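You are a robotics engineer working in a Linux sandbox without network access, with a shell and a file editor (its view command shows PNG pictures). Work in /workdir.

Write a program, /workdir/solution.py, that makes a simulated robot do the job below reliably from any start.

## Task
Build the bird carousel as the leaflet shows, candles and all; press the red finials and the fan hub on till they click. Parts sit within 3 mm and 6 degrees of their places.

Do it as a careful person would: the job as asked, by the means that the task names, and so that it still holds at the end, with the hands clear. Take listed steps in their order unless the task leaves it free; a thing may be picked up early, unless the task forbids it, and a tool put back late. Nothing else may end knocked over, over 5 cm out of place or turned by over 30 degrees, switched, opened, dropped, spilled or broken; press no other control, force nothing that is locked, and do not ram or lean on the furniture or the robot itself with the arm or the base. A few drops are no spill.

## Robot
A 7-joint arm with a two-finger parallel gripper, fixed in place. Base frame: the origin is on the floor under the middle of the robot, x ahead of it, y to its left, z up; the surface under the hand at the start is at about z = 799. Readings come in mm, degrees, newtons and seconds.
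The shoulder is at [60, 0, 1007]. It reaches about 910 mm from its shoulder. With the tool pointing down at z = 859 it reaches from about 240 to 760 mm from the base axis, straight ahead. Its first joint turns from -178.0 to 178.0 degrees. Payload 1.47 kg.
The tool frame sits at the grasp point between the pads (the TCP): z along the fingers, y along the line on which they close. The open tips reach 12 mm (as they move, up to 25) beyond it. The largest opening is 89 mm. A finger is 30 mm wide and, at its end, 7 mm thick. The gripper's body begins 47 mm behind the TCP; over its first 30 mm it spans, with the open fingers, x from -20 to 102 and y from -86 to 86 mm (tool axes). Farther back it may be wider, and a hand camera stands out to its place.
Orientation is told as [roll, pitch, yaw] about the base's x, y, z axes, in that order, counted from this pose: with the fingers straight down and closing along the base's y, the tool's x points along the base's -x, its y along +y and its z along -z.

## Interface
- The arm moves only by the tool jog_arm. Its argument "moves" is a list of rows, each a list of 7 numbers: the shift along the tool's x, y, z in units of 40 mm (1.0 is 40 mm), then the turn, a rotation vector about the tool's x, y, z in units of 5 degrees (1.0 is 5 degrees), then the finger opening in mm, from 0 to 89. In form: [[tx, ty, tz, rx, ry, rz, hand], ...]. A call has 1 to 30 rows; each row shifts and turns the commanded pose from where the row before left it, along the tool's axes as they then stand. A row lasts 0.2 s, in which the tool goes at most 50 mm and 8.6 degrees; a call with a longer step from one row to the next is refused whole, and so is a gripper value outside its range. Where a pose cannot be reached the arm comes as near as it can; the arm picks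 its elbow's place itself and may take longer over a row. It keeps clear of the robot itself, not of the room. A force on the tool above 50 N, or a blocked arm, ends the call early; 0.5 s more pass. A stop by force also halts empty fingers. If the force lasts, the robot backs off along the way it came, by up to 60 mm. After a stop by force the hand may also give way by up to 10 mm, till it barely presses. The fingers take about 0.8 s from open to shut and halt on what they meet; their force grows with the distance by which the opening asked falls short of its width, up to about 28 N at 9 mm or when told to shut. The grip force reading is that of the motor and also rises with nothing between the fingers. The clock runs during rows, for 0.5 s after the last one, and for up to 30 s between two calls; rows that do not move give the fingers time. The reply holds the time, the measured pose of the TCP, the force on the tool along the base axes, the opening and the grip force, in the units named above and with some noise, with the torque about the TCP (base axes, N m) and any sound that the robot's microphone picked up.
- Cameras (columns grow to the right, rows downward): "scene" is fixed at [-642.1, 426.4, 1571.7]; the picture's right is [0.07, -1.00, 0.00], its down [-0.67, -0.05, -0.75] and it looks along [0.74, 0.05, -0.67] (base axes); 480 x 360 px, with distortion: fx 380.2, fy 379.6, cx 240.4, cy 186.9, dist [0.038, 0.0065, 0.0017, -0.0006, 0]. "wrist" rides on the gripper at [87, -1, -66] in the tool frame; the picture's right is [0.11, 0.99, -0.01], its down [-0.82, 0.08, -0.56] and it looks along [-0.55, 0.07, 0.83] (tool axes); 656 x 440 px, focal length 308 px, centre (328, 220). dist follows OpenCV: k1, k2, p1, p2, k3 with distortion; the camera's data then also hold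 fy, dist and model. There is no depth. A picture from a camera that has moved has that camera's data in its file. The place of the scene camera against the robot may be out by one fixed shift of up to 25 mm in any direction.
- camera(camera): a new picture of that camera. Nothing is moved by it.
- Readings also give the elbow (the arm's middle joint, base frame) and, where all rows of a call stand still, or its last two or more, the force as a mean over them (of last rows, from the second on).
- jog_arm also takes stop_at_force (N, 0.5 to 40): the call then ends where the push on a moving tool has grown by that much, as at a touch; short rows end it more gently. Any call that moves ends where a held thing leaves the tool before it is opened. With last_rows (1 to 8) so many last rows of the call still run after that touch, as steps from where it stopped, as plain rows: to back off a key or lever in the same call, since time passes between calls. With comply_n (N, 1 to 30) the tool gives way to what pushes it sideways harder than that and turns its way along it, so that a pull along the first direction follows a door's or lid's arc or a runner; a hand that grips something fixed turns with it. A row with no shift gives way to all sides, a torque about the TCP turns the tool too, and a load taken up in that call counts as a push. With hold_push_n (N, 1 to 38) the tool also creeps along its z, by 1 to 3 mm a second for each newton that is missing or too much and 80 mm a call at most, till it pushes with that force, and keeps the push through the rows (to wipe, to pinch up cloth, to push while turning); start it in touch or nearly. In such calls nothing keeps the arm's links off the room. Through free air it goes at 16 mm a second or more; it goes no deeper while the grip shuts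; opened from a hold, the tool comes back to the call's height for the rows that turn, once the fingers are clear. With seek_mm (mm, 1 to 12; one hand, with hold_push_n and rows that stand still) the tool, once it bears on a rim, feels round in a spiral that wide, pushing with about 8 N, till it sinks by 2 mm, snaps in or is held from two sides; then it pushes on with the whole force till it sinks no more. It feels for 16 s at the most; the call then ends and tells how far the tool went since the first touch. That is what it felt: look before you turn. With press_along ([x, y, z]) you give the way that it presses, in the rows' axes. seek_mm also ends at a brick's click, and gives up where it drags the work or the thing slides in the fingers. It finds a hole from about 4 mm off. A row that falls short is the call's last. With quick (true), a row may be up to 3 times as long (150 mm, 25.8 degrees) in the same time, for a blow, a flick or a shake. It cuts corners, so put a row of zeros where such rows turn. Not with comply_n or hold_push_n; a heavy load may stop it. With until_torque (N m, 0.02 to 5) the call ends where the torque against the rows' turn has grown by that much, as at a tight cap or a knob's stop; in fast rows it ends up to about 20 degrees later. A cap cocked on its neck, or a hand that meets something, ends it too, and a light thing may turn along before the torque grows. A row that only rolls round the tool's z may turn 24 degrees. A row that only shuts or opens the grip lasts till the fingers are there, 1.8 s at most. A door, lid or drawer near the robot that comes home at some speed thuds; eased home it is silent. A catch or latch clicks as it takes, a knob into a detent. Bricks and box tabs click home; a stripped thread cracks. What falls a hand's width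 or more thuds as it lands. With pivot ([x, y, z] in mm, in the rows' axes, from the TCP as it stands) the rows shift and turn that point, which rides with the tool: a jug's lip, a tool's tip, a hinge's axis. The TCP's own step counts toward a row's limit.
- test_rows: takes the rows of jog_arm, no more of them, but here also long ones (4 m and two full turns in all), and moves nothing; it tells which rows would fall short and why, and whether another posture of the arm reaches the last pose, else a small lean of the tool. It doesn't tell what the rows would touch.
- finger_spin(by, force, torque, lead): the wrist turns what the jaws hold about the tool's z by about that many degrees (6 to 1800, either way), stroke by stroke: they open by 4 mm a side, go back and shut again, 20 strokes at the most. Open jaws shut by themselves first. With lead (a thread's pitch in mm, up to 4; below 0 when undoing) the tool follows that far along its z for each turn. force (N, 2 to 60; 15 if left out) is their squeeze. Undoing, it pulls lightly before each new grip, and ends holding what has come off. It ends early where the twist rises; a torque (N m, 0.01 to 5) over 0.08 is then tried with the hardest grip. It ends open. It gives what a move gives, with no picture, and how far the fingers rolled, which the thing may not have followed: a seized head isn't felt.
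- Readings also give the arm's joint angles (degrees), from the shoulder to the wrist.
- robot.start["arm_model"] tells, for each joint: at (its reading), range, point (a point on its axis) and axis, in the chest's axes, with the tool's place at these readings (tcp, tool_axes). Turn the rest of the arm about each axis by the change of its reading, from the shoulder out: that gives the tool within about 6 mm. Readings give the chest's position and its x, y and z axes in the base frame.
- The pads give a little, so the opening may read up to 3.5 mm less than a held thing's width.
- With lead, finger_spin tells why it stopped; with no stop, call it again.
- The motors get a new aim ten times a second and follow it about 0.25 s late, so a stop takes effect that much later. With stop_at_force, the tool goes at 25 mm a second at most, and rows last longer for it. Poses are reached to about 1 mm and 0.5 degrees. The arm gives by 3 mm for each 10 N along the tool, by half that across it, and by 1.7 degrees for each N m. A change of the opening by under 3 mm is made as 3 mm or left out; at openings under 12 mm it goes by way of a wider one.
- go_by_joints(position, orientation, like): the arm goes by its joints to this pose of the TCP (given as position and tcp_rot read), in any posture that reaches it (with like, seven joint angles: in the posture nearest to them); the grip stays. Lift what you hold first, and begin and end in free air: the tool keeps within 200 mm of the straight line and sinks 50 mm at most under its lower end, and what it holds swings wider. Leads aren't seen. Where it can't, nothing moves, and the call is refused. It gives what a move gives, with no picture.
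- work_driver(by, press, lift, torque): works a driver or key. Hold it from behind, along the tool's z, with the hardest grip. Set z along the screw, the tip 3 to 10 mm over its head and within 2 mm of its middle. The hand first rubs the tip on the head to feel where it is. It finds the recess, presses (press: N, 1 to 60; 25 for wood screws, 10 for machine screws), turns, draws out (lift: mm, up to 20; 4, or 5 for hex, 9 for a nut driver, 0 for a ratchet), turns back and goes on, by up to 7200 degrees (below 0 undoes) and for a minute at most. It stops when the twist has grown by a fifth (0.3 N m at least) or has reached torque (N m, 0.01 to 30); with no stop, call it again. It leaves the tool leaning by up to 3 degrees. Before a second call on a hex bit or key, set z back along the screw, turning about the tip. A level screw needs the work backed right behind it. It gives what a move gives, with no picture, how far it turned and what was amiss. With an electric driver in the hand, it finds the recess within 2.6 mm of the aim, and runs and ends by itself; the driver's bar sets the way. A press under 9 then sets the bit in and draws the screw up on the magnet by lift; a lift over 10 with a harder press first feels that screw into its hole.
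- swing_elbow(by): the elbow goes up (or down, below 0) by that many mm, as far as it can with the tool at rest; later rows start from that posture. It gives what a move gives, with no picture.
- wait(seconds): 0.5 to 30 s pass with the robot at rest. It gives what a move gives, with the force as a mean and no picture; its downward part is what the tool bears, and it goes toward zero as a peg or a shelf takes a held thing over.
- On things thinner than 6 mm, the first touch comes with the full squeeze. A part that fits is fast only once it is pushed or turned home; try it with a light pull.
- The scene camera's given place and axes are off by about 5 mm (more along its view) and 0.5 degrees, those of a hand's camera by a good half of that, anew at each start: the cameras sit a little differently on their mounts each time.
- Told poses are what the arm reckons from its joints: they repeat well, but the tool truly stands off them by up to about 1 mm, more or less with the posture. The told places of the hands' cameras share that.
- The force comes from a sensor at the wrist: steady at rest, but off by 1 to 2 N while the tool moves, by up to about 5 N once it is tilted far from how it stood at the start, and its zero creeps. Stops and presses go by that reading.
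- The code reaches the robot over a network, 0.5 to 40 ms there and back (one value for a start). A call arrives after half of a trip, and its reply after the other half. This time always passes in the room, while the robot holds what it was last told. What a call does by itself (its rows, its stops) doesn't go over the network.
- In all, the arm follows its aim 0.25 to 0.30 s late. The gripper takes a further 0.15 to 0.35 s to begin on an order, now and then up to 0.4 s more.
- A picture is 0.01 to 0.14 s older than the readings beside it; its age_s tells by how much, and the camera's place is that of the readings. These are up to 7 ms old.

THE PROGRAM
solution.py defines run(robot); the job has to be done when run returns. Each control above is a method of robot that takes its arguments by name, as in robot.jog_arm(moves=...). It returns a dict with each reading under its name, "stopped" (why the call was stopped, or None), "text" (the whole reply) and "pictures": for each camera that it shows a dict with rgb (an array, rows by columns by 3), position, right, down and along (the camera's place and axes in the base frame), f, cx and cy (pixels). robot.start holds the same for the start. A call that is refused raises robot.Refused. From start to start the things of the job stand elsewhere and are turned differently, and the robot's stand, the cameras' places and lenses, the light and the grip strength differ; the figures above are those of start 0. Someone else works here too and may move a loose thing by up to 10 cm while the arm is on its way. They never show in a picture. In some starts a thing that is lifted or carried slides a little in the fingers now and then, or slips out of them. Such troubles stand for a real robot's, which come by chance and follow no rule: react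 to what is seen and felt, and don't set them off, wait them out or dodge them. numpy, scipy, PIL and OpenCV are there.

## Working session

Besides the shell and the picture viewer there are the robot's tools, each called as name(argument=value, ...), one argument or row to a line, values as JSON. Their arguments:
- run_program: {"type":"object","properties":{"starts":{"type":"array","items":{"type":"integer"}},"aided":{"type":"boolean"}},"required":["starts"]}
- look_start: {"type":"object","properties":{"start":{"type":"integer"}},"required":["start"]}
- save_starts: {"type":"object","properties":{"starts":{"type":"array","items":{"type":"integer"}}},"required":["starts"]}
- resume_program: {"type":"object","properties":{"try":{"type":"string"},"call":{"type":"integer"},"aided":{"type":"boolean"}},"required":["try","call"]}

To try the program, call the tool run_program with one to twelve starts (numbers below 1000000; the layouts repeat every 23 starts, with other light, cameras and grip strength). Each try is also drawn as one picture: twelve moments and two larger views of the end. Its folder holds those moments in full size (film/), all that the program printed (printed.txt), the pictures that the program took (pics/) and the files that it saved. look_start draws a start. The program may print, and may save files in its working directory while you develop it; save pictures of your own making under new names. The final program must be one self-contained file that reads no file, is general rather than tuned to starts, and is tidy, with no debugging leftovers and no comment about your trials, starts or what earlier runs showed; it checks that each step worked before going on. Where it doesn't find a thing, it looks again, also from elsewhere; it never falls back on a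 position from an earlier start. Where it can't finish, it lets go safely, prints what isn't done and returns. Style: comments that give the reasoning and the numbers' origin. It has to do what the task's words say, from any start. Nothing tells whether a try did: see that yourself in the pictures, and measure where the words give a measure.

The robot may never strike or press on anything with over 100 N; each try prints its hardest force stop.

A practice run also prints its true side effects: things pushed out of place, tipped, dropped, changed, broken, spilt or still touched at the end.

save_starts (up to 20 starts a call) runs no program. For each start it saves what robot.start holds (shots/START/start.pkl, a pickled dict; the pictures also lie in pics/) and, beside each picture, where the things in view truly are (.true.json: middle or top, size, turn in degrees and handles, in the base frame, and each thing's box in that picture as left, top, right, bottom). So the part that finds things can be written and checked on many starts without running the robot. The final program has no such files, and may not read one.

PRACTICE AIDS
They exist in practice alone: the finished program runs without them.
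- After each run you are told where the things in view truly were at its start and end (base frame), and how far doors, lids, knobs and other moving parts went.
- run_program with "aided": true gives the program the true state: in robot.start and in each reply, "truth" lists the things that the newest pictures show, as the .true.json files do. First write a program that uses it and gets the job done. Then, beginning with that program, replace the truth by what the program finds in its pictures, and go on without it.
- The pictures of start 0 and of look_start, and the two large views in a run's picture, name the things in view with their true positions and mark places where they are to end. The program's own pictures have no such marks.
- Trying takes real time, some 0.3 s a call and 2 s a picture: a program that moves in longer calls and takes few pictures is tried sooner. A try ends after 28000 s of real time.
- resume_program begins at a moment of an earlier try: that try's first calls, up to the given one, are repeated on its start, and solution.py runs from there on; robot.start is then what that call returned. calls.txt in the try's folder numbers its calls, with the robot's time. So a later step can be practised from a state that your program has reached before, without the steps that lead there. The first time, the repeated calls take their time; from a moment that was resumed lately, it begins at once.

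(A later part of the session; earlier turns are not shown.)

```bash
cd /workdir && cat src/c_vision.py src/d_find.py
```

```text
# ---------------------------------------------------------------------------------------------
# Seeing: known shapes are laid over the edges in the hand camera's pictures
# ---------------------------------------------------------------------------------------------

def told_camera(picture):
    axes = np.column_stack([picture['right'], picture['down'], picture['along']])
    return pose(Rotation.from_matrix(axes).as_matrix(), picture['position'])


def nudge(x):
    """A small motion: three shifts and a rotation vector in degrees."""
    return shift(x[:3]) @ spin(np.radians(x[3:6]))


def sample(image, pixels, how=cv2.INTER_LINEAR):
    return cv2.remap(image, pixels.astype(np.float32), None, how, borderMode=cv2.BORDER_REPLICATE)


class View:
    """A picture of the hand camera; `mount_error` takes the told camera pose to the true one."""

    def __init__(self, picture, tool, opening, mount_error=np.eye(4), held=None):
        self.told, self.tool = told_camera(picture), tool
        self.focal = picture['f']
        self.centre = np.array([picture['cx'], picture['cy']]) - 0.5
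        rgb = picture['rgb'].astype(np.float32) / 255
        self.size = np.array(rgb.shape[1::-1])
        self.lab = cv2.GaussianBlur(cv2.cvtColor(rgb, cv2.COLOR_RGB2Lab), (0, 0), 0.7)
        self.light = cv2.GaussianBlur(cv2.pow(rgb, 2.2), (0, 0), 0.6)
        self.fingers = [block(*box, turn(Z, side)) for box in finger_boxes(opening) for side in (0, 180)]
        self.in_front = [Body('fingers', Shape(self.fingers), tool)] + ([held] if held else [])
        self.correct(mount_error)

    def correct(self, mount_error):
        self.pose = self.told @ mount_error
        self.eye, self.back = self.pose[:3, 3], inv(self.pose)
        covered = np.zeros(self.lab.shape[:2], np.uint8)
        for corners, _ in self.fingers:
            self.paint(covered, apply(self.tool, corners), 1)
        # 1 where the picture shows the room, 0 on the fingers and (by replication) beyond its border.
        self.clear = 1 - cv2.dilate(covered, np.ones((15, 15)))
        self.clear[[0, -1]] = self.clear[:, [0, -1]] = 0

    def project(self, points):
        p = apply(self.back, points)
        return p[..., :2] / np.maximum(p[..., 2:], 1) * self.focal + self.centre

    def paint(self, image, points, value):
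        corners = np.clip(self.project(points), -5000, 5000).astype(np.int32)
        cv2.fillConvexPoly(image, cv2.convexHull(corners), value)

    def inside(self, pixels, margin=3):
        return np.all((pixels > margin) & (pixels < self.size - 1 - margin), -1)

    def cells(self, pixels):
        u, v = np.moveaxis(np.clip(pixels + 0.5, 0, self.size - 1).astype(int), -1, 0)
        return v, u

    def shows(self, points):
        return self.clear[self.cells(self.project(points))] > 0

    def grain(self, point):
        """Millimetres per pixel at a point."""
        return max(apply(self.back, point)[2], 50) / self.focal

    def contour(self, body, others=None, step=2.5, creases=True):
        """The body's visible edge points, a step of pixels apart: (points, outward, weights), body frame."""
        grain = self.grain(body.middle)
        _, _, points, outward, rim = body.shape.outline(apply(inv(body.pose), self.eye), step * grain, creases)
        world = apply(body.pose, points)
        keep = self.inside(self.project(world))
        if others is not None:
            # Points right beside something in front are dropped too: its edge would pass for theirs.
            aside = 2.5 * grain * outward @ body.pose[:3, :3].T
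            for other in (*self.in_front, *others):
                k = np.flatnonzero(keep)
                probes = np.vstack([world[k], world[k] + aside[k]])
                keep[k] = ~other.hides(self.eye, probes).reshape(2, -1).any(0)
        return points[keep], outward[keep], np.where(rim[keep], 1.0, 0.4)

    def traces(self, T, points, outward):
        """Contour points at pose T: their places, their pixels and the contour's normals in the picture."""
        world = apply(T, points)
        return world, self.project(world), unit((outward @ (self.back @ T)[:3, :3].T)[:, :2])

    def slopes(self, world, pixels, normals):
        """Pixels that each point moves along its normal for a millimetre along each base axis."""
        depth = apply(self.back, world)[:, 2:]
        along = -np.sum(normals * (pixels - self.centre), 1)
        return np.c_[normals * self.focal, along] / np.maximum(depth, 1) @ self.back[:3, :3]

    def edges_near(self, pixels, normals, reach):
        """Offset along each normal to the likeliest edge, and how clear that edge is (0 to 1)."""
        steps = np.arange(-int(2 * reach) - 2, int(2 * reach) + 2.1, 0.5)
        lines = pixels[:, None] + steps[:, None] * normals[:, None]
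        sideways = normals[:, None, ::-1] * (-1, 1)

        def contrast(image):
            profile = sum(sample(image, lines + k * sideways, cv2.INTER_CUBIC) for k in (-1.2, 0, 1.2)) / 3
            return norm(profile[:, 2:] - profile[:, :-2])

        seen, steps, rows = contrast(self.lab), steps[1:-1], np.arange(len(pixels))
        peaks = seen[:, 1:-1] * (seen[:, 1:-1] >= np.maximum(seen[:, 2:], seen[:, :-2]))
        clarity = np.clip((peaks - 1) / 4, 0, 1)        # wood grain and noise stay near 1 Lab unit a pixel
        best = np.argmax(clarity * np.exp(-steps[1:-1] ** 2 / (2 * reach ** 2)), 1)
        clarity, best = clarity[rows, best], best + 1
        # A lens blurs light, not gamma-coded values: only in linear light is an edge where it truly is.
        linear = contrast(self.light)
        for _ in range(2):
            best = np.clip(best + np.argmax([linear[rows, best + k] for k in (-1, 0, 1)], 0) - 1, 1, len(steps) - 2)
        a, b, c = (linear[rows, best + k] for k in (-1, 0, 1))
        return steps[best] + np.clip(0.25 * (a - c) / np.minimum(a - 2 * b + c, -1e-9), -0.5, 0.5), clarity

    def ridges(self):
        """For eight directions, how clearly an edge across it passes near each pixel (0 to 255)."""
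        gx, gy = (cv2.Sobel(self.lab, -1, k, 1 - k, scale=1 / 8) for k in (1, 0))
        xx, xy, yy = (cv2.GaussianBlur(cv2.transform(g, np.ones((1, 3))), (0, 0), 0.7)
                      for g in (gx * gx, gx * gy, gy * gy))
        across = [np.sqrt(np.abs(c * c * xx + 2 * c * s * xy + s * s * yy))
                  for c, s, _ in (heading(22.5 * k).tolist() for k in range(8))]
        maps = [np.clip((across[k] - across[k - 4] - 0.7) * 80, 0, 255).astype(np.uint8) for k in range(8)]
        return np.array([cv2.GaussianBlur(cv2.dilate(m, np.ones((3, 3))), (0, 0), 1) for m in maps])

    def stencil(self, body):
        """A few dozen pixels on the body's contour, and the direction of each for `ridges`."""
        step = max(2.0, body.shape.radius / self.grain(body.middle) / 10)
        _, pixels, normals = self.traces(body.pose, *self.contour(body, None, step, False)[:2])
        return pixels, np.round(bearing(normals.T) / 22.5).astype(int) % 8


class Chart(View):
    """Pictures laid together on a level plane, as if seen from far above."""

    CELL = 2.0

    def __init__(self, views, middle, radius):
        far = 1e5
        self.pose = frame(-Z, X, middle + far * Z)
        self.eye, self.back, self.focal = self.pose[:3, 3], inv(self.pose), far / self.CELL
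        half = int(radius / self.CELL)
        self.centre, self.size = np.full(2, half), np.full(2, 2 * half + 1)
        self.plane = np.array([X * self.CELL, -Y * self.CELL, middle + half * self.CELL * (Y - X)])
        self.views = views
        total, weights = 0, 1e-12
        for view in views:
            # The most nearly upright view of each spot is least wrong for things off the plane.
            du, dv = np.float32((np.arange(self.size[0]) - self.project(view.eye)[:, None]) * self.CELL / 100)
            weight = self.lay(view, view.clear) * cv2.pow(1 + du ** 2 + dv[:, None] ** 2, -4)
            total, weights = total + self.lay(view, view.lab) * weight[..., None], weights + weight
        self.lab, self.clear = total / weights[..., None], np.uint8(weights > 1e-11)

    def places(self, u, v):
        return np.stack([u, v, np.ones_like(u)], -1) @ self.plane

    def lay(self, view, image):
        """An image of the view's, as it falls on the chart's plane."""
        rays = self.plane @ view.back[:3, :3].T + np.outer(Z, view.back[:3, 3])
        lens = np.array([view.focal * X, view.focal * Y, [*view.centre, 1]])
        return cv2.warpPerspective(image, (rays @ lens).T, tuple(self.size.tolist()),
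                                   flags=cv2.INTER_LINEAR | cv2.WARP_INVERSE_MAP)

    def agreement(self, bounds, width):
        """0 to 1: how far the views agree that a patch of this width has a colour within the bounds."""
        votes = sum(self.lay(view, np.float32(coloured(view.lab, bounds) * view.clear)) for view in self.views)
        share = votes / (sum(self.lay(view, view.clear) for view in self.views) + np.float32(0.3))
        return np.minimum(1.7 * cv2.blur(share, (1 + 2 * int(width / 2 / self.CELL),) * 2), 1)

    def scan(self, body):
        """Share of the contour on edges, with the body's middle moved to each pixel in turn."""
        pixels, directions = self.stencil(body)
        n = self.size[0]
        total = np.zeros((n, n), np.uint16)
        for (u, v), k in zip(np.round(pixels - self.project(body.middle)).astype(int), directions):
            total[max(-v, 0):n - v, max(-u, 0):n - u] += self.ridges[k, max(v, 0):n + v, max(u, 0):n + u]
        return total / np.float32(255 * len(pixels))


def sweep(body, views, offsets):
    """Share of the body's contour that lies on edges, for each of many small shifts of the body."""
    hits, count = np.zeros(len(offsets)), np.zeros(len(offsets))
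    for view in views:
        pixels, directions = view.stencil(body)
        cells = view.cells(pixels + (view.project(body.middle + offsets) - view.project(body.middle))[:, None])
        clear = view.clear[cells]
        hits += np.sum(view.ridges[(directions, *cells)] * clear, 1) / 255
        count += clear.sum(1)
    return hits / (count + 5)


def lattice(radius, step, heights=(0,)):
    ticks = np.arange(-int(radius / step), int(radius / step) + 1) * step
    offsets = np.array(list(itertools.product(ticks, ticks, heights)), float)
    return offsets[norm(offsets[:, :2]) <= radius]


def fit(body, views, others, slack, axes=None, reaches=(5, 3, 2, 1.3, 1, 1), start=None):
    """Pull the body's contour onto the edges. Returns the pose and the share of contour that matched.

    `slack` tells how far the pose may be off (mm, degrees) along and about `axes`; by default these
    are the base's axes at the body's middle. The search narrows through `reaches` (pixels).
    """
    axes = shift(body.middle) if axes is None else axes
    stiffness = 1 / np.maximum(np.array(slack, float), 1e-3) ** 2
    T, match = body.pose if start is None else start, 0.0
    for reach in reaches:
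        moved = inv(axes) @ T @ inv(body.pose) @ axes
        pivot = (axes @ moved)[:3, 3]
        rows, gaps, weights, possible = [], [], [], 8.0
        for view in views:
            points, outward, weight = view.contour(body.moved(T), others)
            if len(points) < 4:
                continue
            world, pixels, normals = view.traces(T, points, outward)
            gap, clarity = view.edges_near(pixels, normals, reach)
            slope = view.slopes(world, pixels, normals)
            rows.append(np.c_[slope @ axes[:3, :3], np.radians(np.cross(world - pivot, slope)) @ axes[:3, :3]])
            gaps.append(gap)
            weights.append(weight * clarity)
            possible += weight.sum()
        if not rows:
            return T, 0.0
        J, gap, weight = np.vstack(rows), np.concatenate(gaps), np.concatenate(weights)
        so_far = np.r_[moved[:3, 3], np.degrees(rotvec(moved))]
        x = np.zeros(6)
        for _ in range(3):
            # Neighbouring points err alike, so each counts as if it were only good to `reach` pixels.
            w = weight / (1 + (2 * (gap - J @ x) / reach) ** 2) / reach ** 2
            x = np.linalg.solve(J.T @ (J * w[:, None]) + np.diag(stiffness), J.T @ (w * gap) - stiffness * so_far)
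        here = pose(axes[:3, :3], pivot)
        T = here @ nudge(x) @ inv(here) @ T
        match = np.sum(weight * np.exp(-(gap - J @ x) ** 2)) / possible
    return T, match


def calibrate(T, scale, views):
    """Fit the base's pose, the kit's scale and the camera's mounting error to views from all round it."""
    error = np.zeros(6)
    # The camera's told place is good to 3 mm and 0.3 degrees; the base lies flat.
    stiffness = 1 / np.array([20, 20, 20, 20, 0.1, 3, 3, 3, 0.3, 0.3, 0.3]) ** 2
    for reach in (8, 7, 6, 5, 4, 3, 3, 2, 2, 1.5, 1, 1, 1):
        base = Body('base', Shape(SOLIDS['base'], scale), T)
        rows, gaps, weights, possible = [], [], [], 0
        for view in views:
            view.correct(nudge(error))
            points, outward, weight = view.contour(base, [])
            world, pixels, normals = view.traces(T, points, outward)
            gap, clarity = view.edges_near(pixels, normals, reach)
            slope, arm, R = view.slopes(world, pixels, normals), world - T[:3, 3], view.pose[:3, :3]
            rows.append(np.c_[slope, np.radians(np.cross(arm, slope)[:, 2]), np.sum(arm * slope, 1),
                              -slope @ R, -np.radians(np.cross(world - view.eye, slope)) @ R])
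            gaps.append(gap)
            # The plate's rounded rim shows differently in each light; the sockets' rims are crisp.
            weights.append(weight * clarity * np.where((norm(points[:, :2]) > 80.5 * scale) & (reach < 3), 0.05, 1))
            possible += weight.sum()
        J, gap, weight = np.vstack(rows), np.concatenate(gaps), np.concatenate(weights)
        x = np.zeros(11)
        for _ in range(3):
            w = weight / (1 + (2 * (gap - J @ x) / reach) ** 2) / reach ** 2
            x = np.linalg.solve(J.T @ (J * w[:, None]) + np.diag(stiffness),
                                J.T @ (w * gap) - stiffness * np.r_[np.zeros(5), error])
        T, scale, error = shift(x[:3]) @ T @ turn(Z, x[3]), scale * (1 + x[4]), error + x[5:]
    return T, scale, nudge(error), np.sum(weight * np.exp(-(gap - J @ x) ** 2)) / possible


# ---------------------------------------------------------------------------------------------
# Finding things
# ---------------------------------------------------------------------------------------------

RECOGNISED = 0.42       # real parts match on 45 to 90 % of their contour, look-alikes on under 40 %
# Wide bounds on lightness, hue and saturation (Lab). Colours shift with the light and the camera,
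# and the table may share them, so they only rule places out; the edges decide.
PALE = ((45, 48, 0.08), (101, 115, 0.54))
DARK = ((8, 5, 0.2), (58, 90, 1.1))
RED = ((15, 0, 0.58), (68, 52, 2))
BLUE = ((20, -120, 0.2), (80, -55, 1))
COLOURS = {'base': DARK, 'turntable': PALE, 'bird': BLUE, 'candle': RED, 'pillar': DARK, 'bridge': PALE,
           'finial': RED, 'hub': DARK, 'vane': PALE}


def coloured(lab, bounds):
    light, a, b = np.moveaxis(lab, -1, 0)
    tone = np.stack([light, bearing((a, b)), np.hypot(a, b) / (light + 16)], -1)
    return np.all((tone > bounds[0]) & (tone < bounds[1]), -1)


def peaks(score, spacing, count):
    """(u, v) of the highest spots of a map, the highest first."""
    score = np.float32(score)
    for _ in range(count):
        _, best, _, (u, v) = cv2.minMaxLoc(score)
        if best > 0.2:
            yield u, v
            cv2.circle(score, (u, v), spacing, 0, -1)


def nearest_views(views, point, count):
    showing = [view for view in views if view.inside(view.project(point))]
    return sorted(showing, key=lambda view: norm(view.eye - point) + 200 * (not view.shows(point)))[:count]


def find_base(views, middle, radius):
    """A first guess at the base's pose and the kit's scale."""
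    chart = Chart(views, middle + PLATE_TOP * Z, radius)
    dark = cv2.blur(np.float32(coloured(chart.lab, DARK)), (55, 55))
    discs = {scale: chart.scan(Body('base', Shape(SOLIDS['base'][:1], scale), shift(middle))) * dark
             for scale in np.arange(0.88, 1.14, 0.03)}
    guesses = []
    for u, v in peaks(np.max(list(discs.values()), 0), 30, 3):
        scale = max(discs, key=lambda k: discs[k][v, u])
        shape, place = Shape(SOLIDS['base'], scale), chart.places(u, v) - PLATE_TOP * Z
        near, offsets = nearest_views(views, place, 4), lattice(4, 2, range(-21, 22, 3))
        for yaw in range(0, 180, 4):
            scores = sweep(Body('base', shape, shift(place) @ turn(Z, yaw)), near, offsets)
            guesses.append((scores.max(), shift(place + offsets[scores.argmax()]) @ turn(Z, yaw), scale))
    return max(guesses, key=lambda guess: guess[0])[1:]


# How each kind comes to rest: (turn from upright, height of its lowest point over the table, the
# turn about the vertical after which it looks the same again, or 0 if it is round).
UPRIGHT, LYING = np.eye(4), turn(Y, 90)
USUAL_RESTS = {
    'base': [(UPRIGHT, 0, 180)], 'turntable': [(UPRIGHT, 2, 0), (turn(Y, 22), 0, 360)],
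    'pillar': [(UPRIGHT, 5, 0)], 'candle': [(UPRIGHT, 4, 0)], 'bird': [(UPRIGHT, 0, 360)],
    'bridge': [(UPRIGHT, 0, 180)], 'hub': [(UPRIGHT, 0, 60)], 'finial': [(LYING, 0, 360), (UPRIGHT, 0, 0)],
    'vane': [(UPRIGHT, BOARD_TOP - VANE_PEG, 360)] + [
        (turn(Y, pitch) @ turn(X, roll), 0, 360) for roll, pitch in ((-35, 12), (-80, -8), (90, -10), (131, 0), (168, 0))]}
FALLEN_RESTS = {
    'turntable': [(turn(Y, 107), 0, 360)], 'pillar': [(LYING, 0, 360)], 'candle': [(LYING, 0, 360)],
    'bird': [(turn(X, 90), 0, 360), (turn(X, -90), 0, 360)], 'bridge': [(turn(X, 90), 0, 180)],
    'hub': [(turn(X, 180), 0, 0), (LYING, 0, 360)]}


def all_rests(kind):
    """The usual rests, and the ways a dropped part may lie on the table, a board or the base."""
    fallen = [rest for rest in USUAL_RESTS[kind] + FALLEN_RESTS.get(kind, []) if rest[1] == 0]
    return USUAL_RESTS[kind] + FALLEN_RESTS.get(kind, []) + [(tilt, PLATE_TOP, period) for tilt, _, period in fallen]


def set_down(shape, T, place):
    """The pose T, moved so that the shape's middle is over `place` and its lowest point level with it."""
    T = pose(T[:3, :3], -T[:3, :3] @ shape.middle)
    return shift(place - Z * apply(T, shape.corners)[:, 2].min()) @ T


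def colour_share(body, views, others):
    """How much of the body's visible surface has a colour that its kind may have."""
    points, normals = body.shape.skin(np.sqrt(body.shape.areas.sum() / 150))
    points, normals = apply(body.pose, points), normals @ body.pose[:3, :3].T
    fitting = [np.zeros(2)]
    for view in views:
        seen = points[(angle(view.eye - points, normals) < 60) & view.shows(points)]
        for other in others:
            seen = seen[~other.hides(view.eye, seen)]
        fitting.append(coloured(view.lab[view.cells(view.project(seen))], COLOURS[body.kind]))
    return np.concatenate(fitting).mean()


def peg_side(vane, views, others):
    """But for its peg a vane looks the same turned over. Returns its pose with the peg where one shows."""
    stem, peg, blade = SOLIDS['vane']
    scale = vane.shape.scale
    others, peg = others + [Body('vane', Shape([stem, blade], scale), vane.pose)], Shape([peg], scale)
    over = vane.pose @ about(STEM * scale, turn(X, 180))
    here, there = (fit(Body('vane', peg, T), views, others, (0.7, 0.7, 0.7, 2, 2, 2), reaches=(3, 2, 1))[1]
                   for T in (vane.pose, over))
    return over if there > max(here, RECOGNISED) else vane.pose


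def overlap(a, b):
    """Whether two bodies claim the same room."""
    if norm(a.middle - b.middle) > a.shape.radius + b.shape.radius:
        return False
    return np.mean(cKDTree(b.points).query(a.points, distance_upper_bound=5)[0] < 5) > 0.4


class Atlas:
    """Charts of a round patch of the table at any height, made as they are needed."""

    def __init__(self, views, middle, radius):
        self.views, self.middle, self.radius, self.charts = views, middle, radius, {}

    def at(self, z):
        level = 6 * round((z - self.middle[2]) / 6)
        if level not in self.charts:
            self.charts[level] = Chart(self.views, self.middle + level * Z, self.radius + 130)
        return self.charts[level]


def search(kind, shape, rests, count, atlas, others):
    """The `count` likeliest (score, body) of a kind that rest on the atlas's patch, apart from `others`.

    Every rest and turn is tried at every spot of a chart; the best spots are then tried in the
    pictures themselves, and the best of those are fitted.
    """
    middle, flat = atlas.middle, atlas.at(atlas.middle[2])
    patch = norm(flat.places(*np.indices(flat.size)) - middle) < atlas.radius
    guesses, maps = [], []
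    for tilt, lift, period in rests:
        body = Body(kind, shape, set_down(shape, tilt, middle + lift * Z))
        chart = atlas.at(np.median(apply(body.pose, flat.contour(body, creases=False)[0])[:, 2]))
        width = min(shape.high[:2] - shape.low[:2]) / 3
        colour = chart.agreement(COLOURS[kind], width) * patch
        if shape.high[2] * tilt[2, 2] > 8 * width:      # a rod on end shows little from above
            colour *= atlas.at(body.middle[2]).agreement(COLOURS[kind], width)
        for yaw in np.linspace(0, period, 1 + int(np.radians(period) * max(shape.radius, 25) / 7), endpoint=False):
            guesses.append(body.moved(about(middle, turn(Z, yaw)) @ body.pose))
            maps.append(np.uint8(chart.scan(guesses[-1]) * colour * 255))
    maps, spots, offsets = np.array(maps), [], lattice(5, 1.6)
    for u, v in peaks(maps.max(0) / 255, 4 + int(min(shape.radius, 30) / 5), 12 + 3 * count):
        place = flat.places(u, v)
        views, trials = nearest_views(atlas.views, place, 4), []
        for k in np.argsort(255 - maps[:, v, u])[:3 * len(rests)]:
            body = guesses[k].moved(shift(place - middle) @ guesses[k].pose)
            scores = sweep(body, views, offsets)
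            trials.append((scores.max(), body.moved(shift(offsets[scores.argmax()]) @ body.pose)))
            if trials[0][0] < 0.35:
                break
        spots.append((sorted(trials, key=lambda trial: -trial[0])[:len(rests)], views))
    fitted, found = [], []
    for trials, views in sorted(spots, key=lambda spot: -spot[0][0][0])[:2 * count + 3]:
        for _, body in trials:
            lean = 10 if kind == 'vane' else 1          # a vane may lean on its board
            T, match = fit(body, views, others, (5, 5, lean, lean, lean, 15), reaches=(4, 3, 2, 1.5, 1))
            fitted.append((match * np.sqrt(colour_share(body.moved(T), views, others)), body.moved(T)))
    for score, body in sorted(fitted, key=lambda pair: -pair[0]):
        if not any(overlap(body, other) for other in others + [other for _, other in found]):
            found.append((score, body))
    return found[:count]


def find_table_edge(views, inland, outside):
    """A frame on the table's edge between two places, with its x pointing onto the table."""
    best = (0, None)
    distances, along = np.arange(90, norm(inland - outside), 2.0), np.arange(-450, 451, 20)
    for yaw in bearing(inland - outside) + np.arange(-30, 30.1, 0.5):
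        T = shift(inland) @ turn(Z, yaw)
        lines = apply(T, along[:, None] * Y - distances[:, None, None] * X)
        hits, count = 0, 20
        for view in views:
            cells = view.cells(view.project(lines))
            direction = round(bearing(view.back[:3, :3] @ T[:3, 0]) / 22.5) % 8
            hits += np.sum(view.ridges[direction][cells] * view.clear[cells], 1)
            count += view.clear[cells].sum(1)
        if max(hits / count) > best[0]:
            best = max(hits / count), T @ shift(-distances[np.argmax(hits / count)] * X)
    return best[1]


def bare_table(view, colour):
    """Which pixels show bare table: wide, smooth regions of the table's colour, in light or in shade."""
    lab = cv2.GaussianBlur(view.lab, (0, 0), 1.2)
    shade = (lab[..., 0] + 16) / (colour[0] + 16)
    tint = (lab[..., 1] + 1j * lab[..., 2]) / (colour[1] + 1j * colour[2]) / shade
    leeway = np.where(view.light[..., 0] > 0.93, 1.7, 1)       # overexposed red bends the colour
    unlike = np.maximum(abs(np.angle(tint, deg=True)) / 12, abs(abs(tint) - 1) / 0.35) / leeway
    slope = np.hypot(*(norm(cv2.Sobel(lab, -1, k, 1 - k, scale=1 / 8)) for k in (1, 0)))
    smooth = cv2.erode(np.uint8((unlike < np.where(shade > 1.03, 1.8, 1)) & (shade > 0.5) & (slope < 1.8)), np.ones((3, 3)))
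    # Narrow necks are cut first, or the table would leak onto the top of a block of the same colour.
    core = cv2.erode(smooth, np.ones((9, 9)))
    _, regions, stats, _ = cv2.connectedComponentsWithStats(core, connectivity=4)
    return cv2.dilate(core * (stats[regions, cv2.CC_STAT_AREA] > 1600), np.ones((19, 19))) * smooth * view.clear > 0


def find_clutter(views, edge, known):
    """Points round whatever else stands on the table: the room that no sight of bare table passes through."""
    cell, top = 5, 280          # the leaflet's stand, the tallest thing about, is 250 mm high
    ground = apply(edge, np.arange(15, 750, cell)[:, None, None] * X + np.arange(-750, 750, cell)[:, None] * Y)
    colour = np.median(np.vstack([view.lab[view.cells(view.project(ground))][view.shows(ground)] for view in views]), 0)
    votes = []
    for view in views:
        telling = view.clear.copy()
        for body in known:
            view.paint(telling, apply(body.pose, body.shape.corners), 0)
        view.paint(telling, apply(edge, [(8, -2000, 0), (8, 2000, 0), (-2000, 0, 0)]), 0)
        # A sight of table outweighs three of something unknown; known things and the floor count a
        # little against clutter, and the shadows beside them not at all.
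        votes.append(np.where(bare_table(view, colour), -3.2, cv2.erode(telling, np.ones((17, 17))))
                     - 0.6 * (view.clear > telling))
    solid = np.zeros((*ground.shape[:2], top // cell), bool)
    standing = np.ones(ground.shape[:2], bool)
    for k in range(1, top // cell):
        total = sum(vote[view.cells(view.project(ground[standing] + k * cell * Z))] for view, vote in zip(views, votes))
        standing[standing] = total >= (0 if k > 1 else 0.5)
        solid[..., k] = ndimage.binary_opening(standing, np.ones((2, 2)))
    # Grain and stains give low specks; real things reach 20 mm somewhere.
    solid = ndimage.binary_propagation(solid & (np.arange(top // cell) * cell >= 20), mask=solid)
    i, j, k = np.nonzero(solid & ~ndimage.binary_erosion(solid))
    return ground[i, j] + np.outer(k * cell, Z)
```

```bash
cd /workdir && cat src/e_arm.py src/f_plan.py
```

```text
# ---------------------------------------------------------------------------------------------
# The arm
# ---------------------------------------------------------------------------------------------

FINGERS_DOWN = np.diag([-1.0, 1, -1])           # the tool's axes at roll, pitch and yaw 0


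class Trouble(Exception):
    """A step did not work out; the caller looks again and decides how to go on."""


class Kinematics:
    """The arm's own model, for judging poses before going there."""

    def __init__(self, start):
        model, chest = start['arm_model'], pose(np.transpose(start['chest axes']), start['chest position'])
        self.zero, self.limits = np.array(model['at']), np.transpose(model['range'])
        self.points, self.axes = apply(chest, model['point']), unit(model['axis'] @ chest[:3, :3].T)
        self.crosses = np.cross(np.eye(3), self.axes[:, None])
        self.tool = chest @ frame(model['tool_axes'][2], model['tool_axes'][0], model['tcp'])
        self.shoulder = self.points[0]

    def forward(self, joints):
        """For rows of joint angles: the tool poses, a point on each joint's axis, and the axes."""
        turned = np.radians(joints - self.zero)[..., None, None]
        chain = np.tile(np.eye(4), (len(joints), 7, 1, 1))
        chain[..., :3, :3] += np.sin(turned) * self.crosses + (1 - np.cos(turned)) * (self.crosses @ self.crosses)
        chain[..., :3, 3] = self.points - (chain[..., :3, :3] @ self.points[..., None])[..., 0]
        for j in range(1, 7):
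            chain[:, j] = chain[:, j - 1] @ chain[:, j]
        points, axes = ((chain[..., :3, :3] @ v[..., None])[..., 0] for v in (self.points, self.axes))
        return chain[:, 6] @ self.tool, points + chain[..., :3, 3], axes

    def solve(self, tools, seeds):
        """Joint angles for each tool pose, and whether they reach it. The third joint keeps its seed."""
        tools, joints = np.asarray(tools), np.zeros((len(tools), 7)) + seeds
        for _ in range(30):
            now, points, axes = self.forward(joints)
            # Lengths are scaled by 300 mm, about one link, to weigh as much as radians.
            error = np.c_[(tools - now)[:, :3, 3] / 300,
                          Rotation.from_matrix(tools[:, :3, :3] @ now[:, :3, :3].swapaxes(1, 2)).as_rotvec()]
            J = np.concatenate([np.cross(axes, now[:, None, :3, 3] - points) / 300, axes], 2)
            J[:, 2] = 0
            step = np.degrees(J @ np.linalg.solve(J.swapaxes(1, 2) @ J + 1e-3 * np.eye(6), error[..., None]))[..., 0]
            step *= 25 / np.maximum(np.abs(step).max(1, keepdims=True), 25)
            before, joints = joints, np.clip(joints + step, self.limits[0] + 6, self.limits[1] - 6)
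            if np.abs(joints - before).max() < 0.05:
                break
        return joints, norm(error) < 0.004

    def strain(self, joints):
        """A cost for coming near a joint's limit, a straight elbow or a straight wrist."""
        spare = np.minimum(joints - self.limits[0], self.limits[1] - joints)
        near = np.concatenate([spare / 25, joints[..., 3:4] / 40, np.abs(joints[..., 5:6]) / 20], -1)
        return 4 * np.sum(np.clip(1 - near, 0, 1) ** 2, -1) + np.clip(np.abs(joints[..., 4]) - 90, 0, 90) / 90

    def follow(self, tools):
        """The easiest posture that reaches each of a few nearby poses: (cost, joints for each)."""
        facing = bearing(apply(tools[0], -250 * Z) - self.shoulder)
        seeds = [(facing, 0, 0, 100, 0, 70, roll) for roll in (-115, 0, 115)]
        firsts, reached = self.solve([tools[0]] * 3, seeds)
        best = np.inf, None
        for first in np.unique(firsts[reached].round(), axis=0):
            joints, reached = self.solve(tools, first)
            if reached.all() and np.abs(joints - first).max() < 70 and self.strain(joints).max() < best[0]:
                best = self.strain(joints).max(), joints
        return best


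class Arm:
    """The robot's controls, in terms of poses. `tool` is the measured pose, `aim` the commanded one."""

    def __init__(self, robot):
        self.robot, self.opening, self.clicks = robot, WIDE_OPEN, 0
        self.note(robot.start)
        self.aim, self.mount, self.pictures = self.tool, np.eye(4), 0
        self.picture()

    def note(self, reply):
        rotation = Rotation.from_euler('xyz', reply['tcp_rot'], degrees=True).as_matrix() @ FINGERS_DOWN
        self.tool, self.joints = pose(rotation, reply['position']), np.array(reply['joint angles'])
        self.gap, self.force = reply['finger_gap'], np.array(reply['ft_force'])
        self.clicks += any(sound in str(reply.get('heard')) for sound in ('click', 'snap'))
        return reply['stopped']

    def picture(self):
        """A picture of the hand camera. Its told place on the tool is kept as a running mean."""
        picture = self.robot.camera(camera='wrist')['pictures']['wrist']
        self.pictures += 1
        self.mount = between(self.mount, inv(self.tool) @ told_camera(picture), 1 / self.pictures)
        return picture

    def jog(self, *path, step=30, rest=0, **options):
        """Move in straight lines through the poses, `step` mm a row. Returns why it stopped, if it did."""
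        marks = [self.aim]
        for there in path:
            distance, degrees = apart(marks[-1], there)
            count = 1 + int(max(distance / step, degrees / 6))
            marks += [between(marks[-1], there, k / count) for k in range(1, count + 1)]
        marks += marks[-1:] * rest
        steps = [inv(a) @ b for a, b in zip(marks, marks[1:])]
        rows = [np.r_[T[:3, 3] / 40, np.degrees(rotvec(T)) / 5, self.opening].tolist() for T in steps]
        for k in range(0, len(rows), 30):
            stopped = self.note(self.robot.jog_arm(moves=rows[k:k + 30], **options))
            if stopped:
                self.aim = self.tool
                return stopped
        # Under load the tool stays behind its aim; without a load that means the pose was out of reach.
        self.aim = marks[-1] if max(apart(self.tool, marks[-1])) < 2 + norm(self.force) else self.tool
        return None

    def move(self, *path, step=30):
        """Like jog, where nothing should be in the way; it ends at rest."""
        stopped = self.jog(*path, step=step, rest=1)
        if not stopped and max(apart(self.tool, path[-1])) > 2:
            self.aim = self.tool
            stopped = self.jog(path[-1], step=step, rest=1)
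        if stopped or max(apart(self.tool, path[-1])) > 3:
            raise Trouble(stopped or 'the arm fell short of a pose')

    def swing_to(self, way, joints):
        """Go by the joints to the last pose of `way`; a way that the robot refuses is gone in halves."""
        angles = Rotation.from_matrix(way[-1][:3, :3] @ FINGERS_DOWN).as_euler('xyz', degrees=True)
        try:
            stopped = self.note(self.robot.go_by_joints(position=way[-1][:3, 3].tolist(), orientation=angles.tolist(),
                                                        like=joints[-1].tolist())) or self.jog(rest=1)
        except self.robot.Refused:
            if len(way) < 6:
                return self.move(*way)
            half = len(way) // 2
            self.swing_to(way[:half], joints[:half])
            return self.swing_to(way[half:], joints[half:])
        self.aim = self.tool
        if stopped:
            raise Trouble(stopped)

    def line_up(self, tool, point):
        """Go to a pose so that `point` (in the tool frame) is within about 0.3 mm of its place.

        The arm's aim moves in steps of 1 mm and 0.5 degrees, coarser than a peg's play; a step of
        lean about the TCP makes up for the fraction of a millimetre.
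        """
        self.move(tool, step=8)
        target = apply(tool, point)
        for _ in range(2):
            if norm((target - apply(self.tool, point))[:2]) < 0.35:
                break
            options = []
            for a, b in itertools.product((-0.5, 0, 0.5), repeat=2):
                T = about(self.tool[:3, 3], turn(X, a) @ turn(Y, b)) @ self.tool
                miss = target - apply(T, point)
                options.append((norm((miss - miss.round())[:2]) + 0.15 * apart(T, tool)[1], shift(miss.round()) @ T))
            self.aim = self.tool        # so that the rows are those whole steps
            self.move(cheapest(options))

    def push(self, force, done):
        """Push straight down till done() or till the force is reached, then ease off. Returns done().

        The joints give like springs, which also swings the tool aside; each step takes that back.
        """
        start, idle = self.tool, self.force[2]

        def straight():
            return shift((self.tool - start)[2, 3] * Z) @ start

        for _ in range(10 + force // 2):
            if done() or self.force[2] - idle > force:
                break
            if self.jog(shift(-2 * Z) @ straight() @ inv(self.tool) @ self.aim):
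                break
            print('push', (self.tool - start)[:3, 3], self.force, self.clicks)
        self.jog(straight(), step=3)
        return done()

    def grip(self, opening):
        self.opening = float(np.clip(opening, 0, WIDE_OPEN))
        self.jog(rest=3)


# ---------------------------------------------------------------------------------------------
# Planning: which grasp, and which way, leave the hand enough room
# ---------------------------------------------------------------------------------------------

Pinch = collections.namedtuple('Pinch', 'point axis width depth cost roll', defaults=(0, 0))
Grasp = collections.namedtuple('Grasp', 'pose settled width cost')      # the tool on the part, before and after closing
Place = collections.namedtuple('Place', 'pose cost seat', defaults=(0, None))       # a pose for the part
Visit = collections.namedtuple('Visit', 'cost place opening stops joints')  # stops: there, behind it, above it
Plan = collections.namedtuple('Plan', 'cost grasp take give')

# Where a part may be pinched; depth is how far the tips should reach past the point. A vane's stem
# may also be pinched askew: the pads roll it onto its nearer flats, or hold it across its diagonal.
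PINCHES = {
    'turntable': [Pinch(146.5 * Z, Y, 5.9, 6), Pinch(115 * Z, Y, 5.9, 10, 1), Pinch(74 * Z, Y, 14.8, 10, 0.5)],
    'bird': [Pinch(BREAST, Y, 16.8, 9)],
    'candle': [Pinch(42 * Z, Y, 12.8, 12)],
    'pillar': [Pinch(98 * Z, Y, 15.8, 18), Pinch(75 * Z, Y, 15.8, 12, 0.5)],
    'bridge': [Pinch(24 * X + 8 * Z, Y, 22, 6), Pinch(38 * X + 8 * Z, Y, 22, 6, 1)],
    'finial': [Pinch(10 * Z, Y, 18.6, 7)],
    'hub': [Pinch(11 * Z, Y, 48, 8)],
    'vane': [Pinch(STEM + 3.85 * Z, Y, 9.7, 8), Pinch(3 * X + 10 * Z, Y, 9.7, 8, 3)]
    + [Pinch(STEM + x * X, Z, 12.3, 4, 0.5) for x in (6.5, 8.5, 10.5)]
    + [Pinch(STEM + x * X, apply(turn(X, roll), Y), stem_width(roll), 5, 3 + 2 * (x < 0), settled - roll)
       for roll, settled, x in ((-20, 0, 0), (18, 0, 0), (35, 0, 0), (35, 0, -12), (52, 52, 1), (70, 90, 8))]}
# Further pinches, good only for turning a part over: beak to tail, top to underside, or by the peg.
TURNING_PINCHES = {
    'bird': [Pinch(0.6 * X + 31 * Z, unit((43, 0, 8)), 43.8, 6, 1)],
    'bridge': [Pinch(5.5 * Z + y * Y, Z, 11, 6, 1) for y in (-7, 7)],
    'vane': [Pinch(-10 * Z, X, 5.6, 6)]}
# The turns about its z that leave a part the same to the fingers.
ROUND = range(0, 360, 15)
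SAME_TO_HOLD = {'bird': (0,), 'bridge': (0, 180), 'vane': (0,)}

# Clearances at which the hand's boxes (plate, rib, knuckle, links, camera, housing, housing, wrist)
# and a carried part are comfortable. The farther from the tips, the less exactly they are known.
COMFORT = np.array([3.5, 4, 7, 9, 12, 14, 20, 25, 12])
TOO_TIGHT = 0.2         # share of those clearances below which a pose is ruled out
BACK_OFF = 65           # the hand looks at a part from this far behind the grasp
LIFT = 45               # clears the pegs of the rack and the board three times over


@functools.cache
def grasps_for(kind, shape, turning):
    """Every way of laying the pads over the pinch points that keeps the rest of the hand off the part."""
    grasps, scale = [], shape.scale
    for point, axis, width, depth, cost, roll in PINCHES[kind] + TURNING_PINCHES.get(kind, []) * turning:
        # Less than 3 mm inside a pad's edge, a rounded part is squeezed out.
        for side, pitch, deep, along in itertools.product((1, -1), ROUND, {depth, (depth + 3) / 2, 3}, range(-12, 13, 6)):
            z = apply(turn(axis, pitch), np.cross(axis, X if axis[0] == 0 else Y))
            T = frame(z, np.cross(side * axis, z), point * scale) @ shift((along, 0, deep - tip_reach(width * scale)))
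            if Room(shape.points, -np.inf).spare(T, width * scale + 1.2) > 0.1:
                blind = kind == 'vane' and T[0, 0] > 0      # the fingers hide the peg from the camera
                grasps.append(Grasp(T, about(point * scale, turn(X, roll)) @ T, width * scale,
                                    cost + 3.5 * (1 - deep / depth) ** 2 + (along / 10) ** 2 + 3 * blind))
    return grasps


def lean_cost(lean):
    """An upright hand is the most exact and has the most room; one that points upward is of no use here."""
    return np.where(lean < 93, (lean / 50) ** 2, np.inf)


def squeeze(spare):
    """The cost of having only this share of the comfortable clearances."""
    return np.where(spare > TOO_TIGHT, 1.2 / np.clip(spare, TOO_TIGHT, 1.5) - 0.8, np.inf)


class Room:
    """The table and a cloud of points that the hand must keep clear of."""

    def __init__(self, points, table):
        self.points, self.table = points, table

    def near(self, point, radius):
        return Room(self.points[norm(self.points - point) < radius], self.table)

    def heights(self, tools, low, high):
        """How far each box in the tool frame stays above the table, for one tool pose or many."""
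        up = tools[..., 2, :3].copy()
        up[..., 1] = -np.abs(up[..., 1])        # the boxes stand for whichever finger is lower
        return up @ (low + high).T / 2 - np.abs(up) @ (high - low).T / 2 + tools[..., 2, 3:] - self.table

    def spare(self, tool, opening, load=None):
        """The hand's least clearance as a share of what is comfortable; `load` is a box in the tool frame."""
        low, high = hand_boxes(opening, load)
        gaps = self.heights(tool, low, high)
        if gaps.min() > 0:
            x, y, z = np.float32(apply(inv(tool), self.points).T)
            y = np.abs(y)       # the hand is the same on both sides

            def outside(a, b):
                return np.max([a[0] - x, x - b[0], a[1] - y, y - b[1], a[2] - z, z - b[2]], 0)

            close = outside(low.min(0), high.max(0)) < 45
            x, y, z = x[close], y[close], z[close]
            gaps = np.minimum(gaps, outside(low.T[..., None], high.T[..., None]).min(1, initial=np.inf))
        return np.min(gaps / COMFORT[:len(gaps)])

    def tightness(self, tools, opening):
        """A cost for the tightest of these poses; infinite if the hand would touch something."""
        least = 1.5
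        for tool in tools:
            least = min(least, self.spare(tool, opening))
            if least < TOO_TIGHT:
                break
        return squeeze(least)

    def clears_arm(self, links):
        """Whether the forearm and the wrist (at most 55 mm from their centre lines) stay clear."""
        spine = np.vstack([*np.linspace(links[:, 3], links[:, 4], 8), links[:, 6]])
        high = self.points[self.points[:, 2] > spine[:, 2].min() - 70]
        return spine[:, 2].min() > self.table + 75 and not np.any(cKDTree(spine).query(high)[0] < 70)


class Planner:
    """Weighs poses of the hand; `shunned` lists tool poses at which something has gone wrong."""

    def __init__(self, kinematics, room, shunned):
        self.kinematics, self.room, self.shunned = kinematics, room, shunned

    def options(self, on_part, width, places):
        """The hundred cheapest (cost with the table's nearness, cost without, place, tool pose)."""
        tools = np.array([place.pose for place in places]) @ on_part
        costs = lean_cost(angle(tools[:, :3, 2], -Z)) + [place.cost for place in places]
        costs += 3 * tools[:, 2, 1] ** 2 * (places[0].seat is None)     # a loose part may tip on the lower finger
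        for other in self.shunned:
            unlike = angle(tools[:, :3, 2], other[:3, 2]) + np.abs(wrap(angle(tools[:, :3, 1], other[:3, 1]), 180))
            costs += 6 * (norm((tools - other)[:, :3, 3]) < 30) * np.exp(-(unlike / 25) ** 2)
        least = costs + squeeze(np.min(self.room.heights(tools, *hand_boxes(width + 4)) / COMFORT[:-1], 1))
        return [(least[k], costs[k], places[k], tools[k]) for k in np.argsort(least)[:100] if least[k] < np.inf]

    def visit(self, options, openings, rise, limit=np.inf):
        """The best of the options, or None. The hand must be free both along its fingers and up by `rise`."""
        ranked = []
        for least, cost, place, tool in options:
            if least >= limit:
                break
            if cost + self.room.tightness([tool], openings[0]) >= limit:
                continue
            room = self.room.near(apply(tool, -150 * Z), 300)
            way = [tool @ shift(-back * Z) for back in (0, 15, 35, BACK_OFF)]
            tight = room.tightness(way + [shift(up * Z) @ tool for up in (20, LIFT, rise)], openings[0])
            if cost + tight < limit:
                # Wider jaws forgive more, so take the widest that costs little room.
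                opening = max(o for o in openings if o == openings[0] or room.tightness(way, o) < tight + 0.3)
                stops = [tool, way[-1], shift(rise * Z) @ tool]
                ranked.append(Visit(cost + tight + 0.3 * (opening == openings[0]), place, opening, stops, None))
        best = None
        for option in sorted(ranked, key=lambda visit: visit.cost):
            if option.cost >= limit:
                break
            strain, joints = self.kinematics.follow(option.stops)
            if option.cost + strain < limit and self.room.clears_arm(self.kinematics.forward(joints)[1]):
                best = option._replace(cost=option.cost + strain, joints=joints)
                limit = best.cost - 0.2
        return best

    def to_give(self, on_part, width, places, rise, limit=np.inf):
        return self.visit(self.options(on_part, width, places), width + np.array([4, 8]), rise, limit)

    def plan(self, grasps, starts, goals, rise):
        """A good Plan for bringing a part from one of the starts to one of the goals, or None."""
        downs = np.array([-start.pose[2, :3] for start in starts])
        leans = angle(np.array([grasp.pose[:3, 2] for grasp in grasps])[:, None], downs).min(1)
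        costs = lean_cost(leans) + [grasp.cost for grasp in grasps]
        best, limit = None, 40
        for least, grasp in sorted(zip(costs, grasps), key=lambda entry: entry[0]):
            if least >= limit:
                break
            takes = self.options(grasp.pose, grasp.width, starts)
            gives = takes and self.options(grasp.settled, grasp.width, goals)
            take = gives and self.visit(takes, grasp.width + np.array([5, 10, 18]), LIFT, limit - grasp.cost - gives[0][0])
            give = take and self.to_give(grasp.settled, grasp.width, goals, rise, limit - grasp.cost - take.cost)
            if give:
                best = Plan(grasp.cost + take.cost + give.cost, grasp, take, give)
                limit = 0.85 * best.cost - 0.2      # only a clearly better plan is worth more search
        return best

    def raised(self, tool, joints, level):
        """The pose above `tool` at the given height, drawn towards the robot if need be, and its joints."""
        inward = unit((self.kinematics.shoulder - tool[:3, 3]) * (1, 1, 0))
        up = max(level - tool[2, 3], 0)
        tools = [shift(up * (Z + pull * inward)) @ tool for pull in (0, 0.3, 0.6, 1, -0.5)]
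        solved, reached = self.kinematics.solve(tools, joints)
        strain = np.where(reached, self.kinematics.strain(solved), np.inf) + np.arange(5)
        return (tools[strain.argmin()], solved[strain.argmin()]) if reached.any() else (tool, joints)

    def route(self, start, end, opening, load):
        """The lowest clear way between two (tool, joints): straight up, across by the joints, straight down."""
        high = Room(self.room.points + 25 * Z, self.room.table + 25)
        load = load or ((-15, -opening / 2, -47), (15, opening / 2, 25))    # nothing may pass between the fingers
        for level in self.room.table + np.arange(100, 501, 40):
            (first, a), (last, b) = self.raised(*start, level), self.raised(*end, level)
            joints = np.linspace(a, b, 3 + int(np.max(np.abs(b - a) / (2, 2, 3, 2, 4, 4, 8))))
            tools, links, _ = self.kinematics.forward(joints)
            ramps = [between(*ramp, t) for ramp in ((start[0], first), (end[0], last)) for t in (0.3, 0.5, 0.75)]
            if (all(high.spare(tool, opening, load) > 1.2 for tool in tools) and self.room.clears_arm(links)
                    and all(self.room.spare(tool, opening) > 0.1 for tool in ramps)):
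                # go_by_joints refuses a way that strays far from the straight line, so long arcs are split.
                sag = min(first[2, 3], last[2, 3]) - tools[:, 2, 3].min()
                pieces = 1 + int(max(np.abs(b - a)[:6].max() / 75, sag / 35))
                tools[-1] = last
                return first, [(tools[k], joints[k]) for k in np.array_split(np.arange(1, len(joints)), pieces)]
        raise Trouble('there is no clear way for the arm')
```

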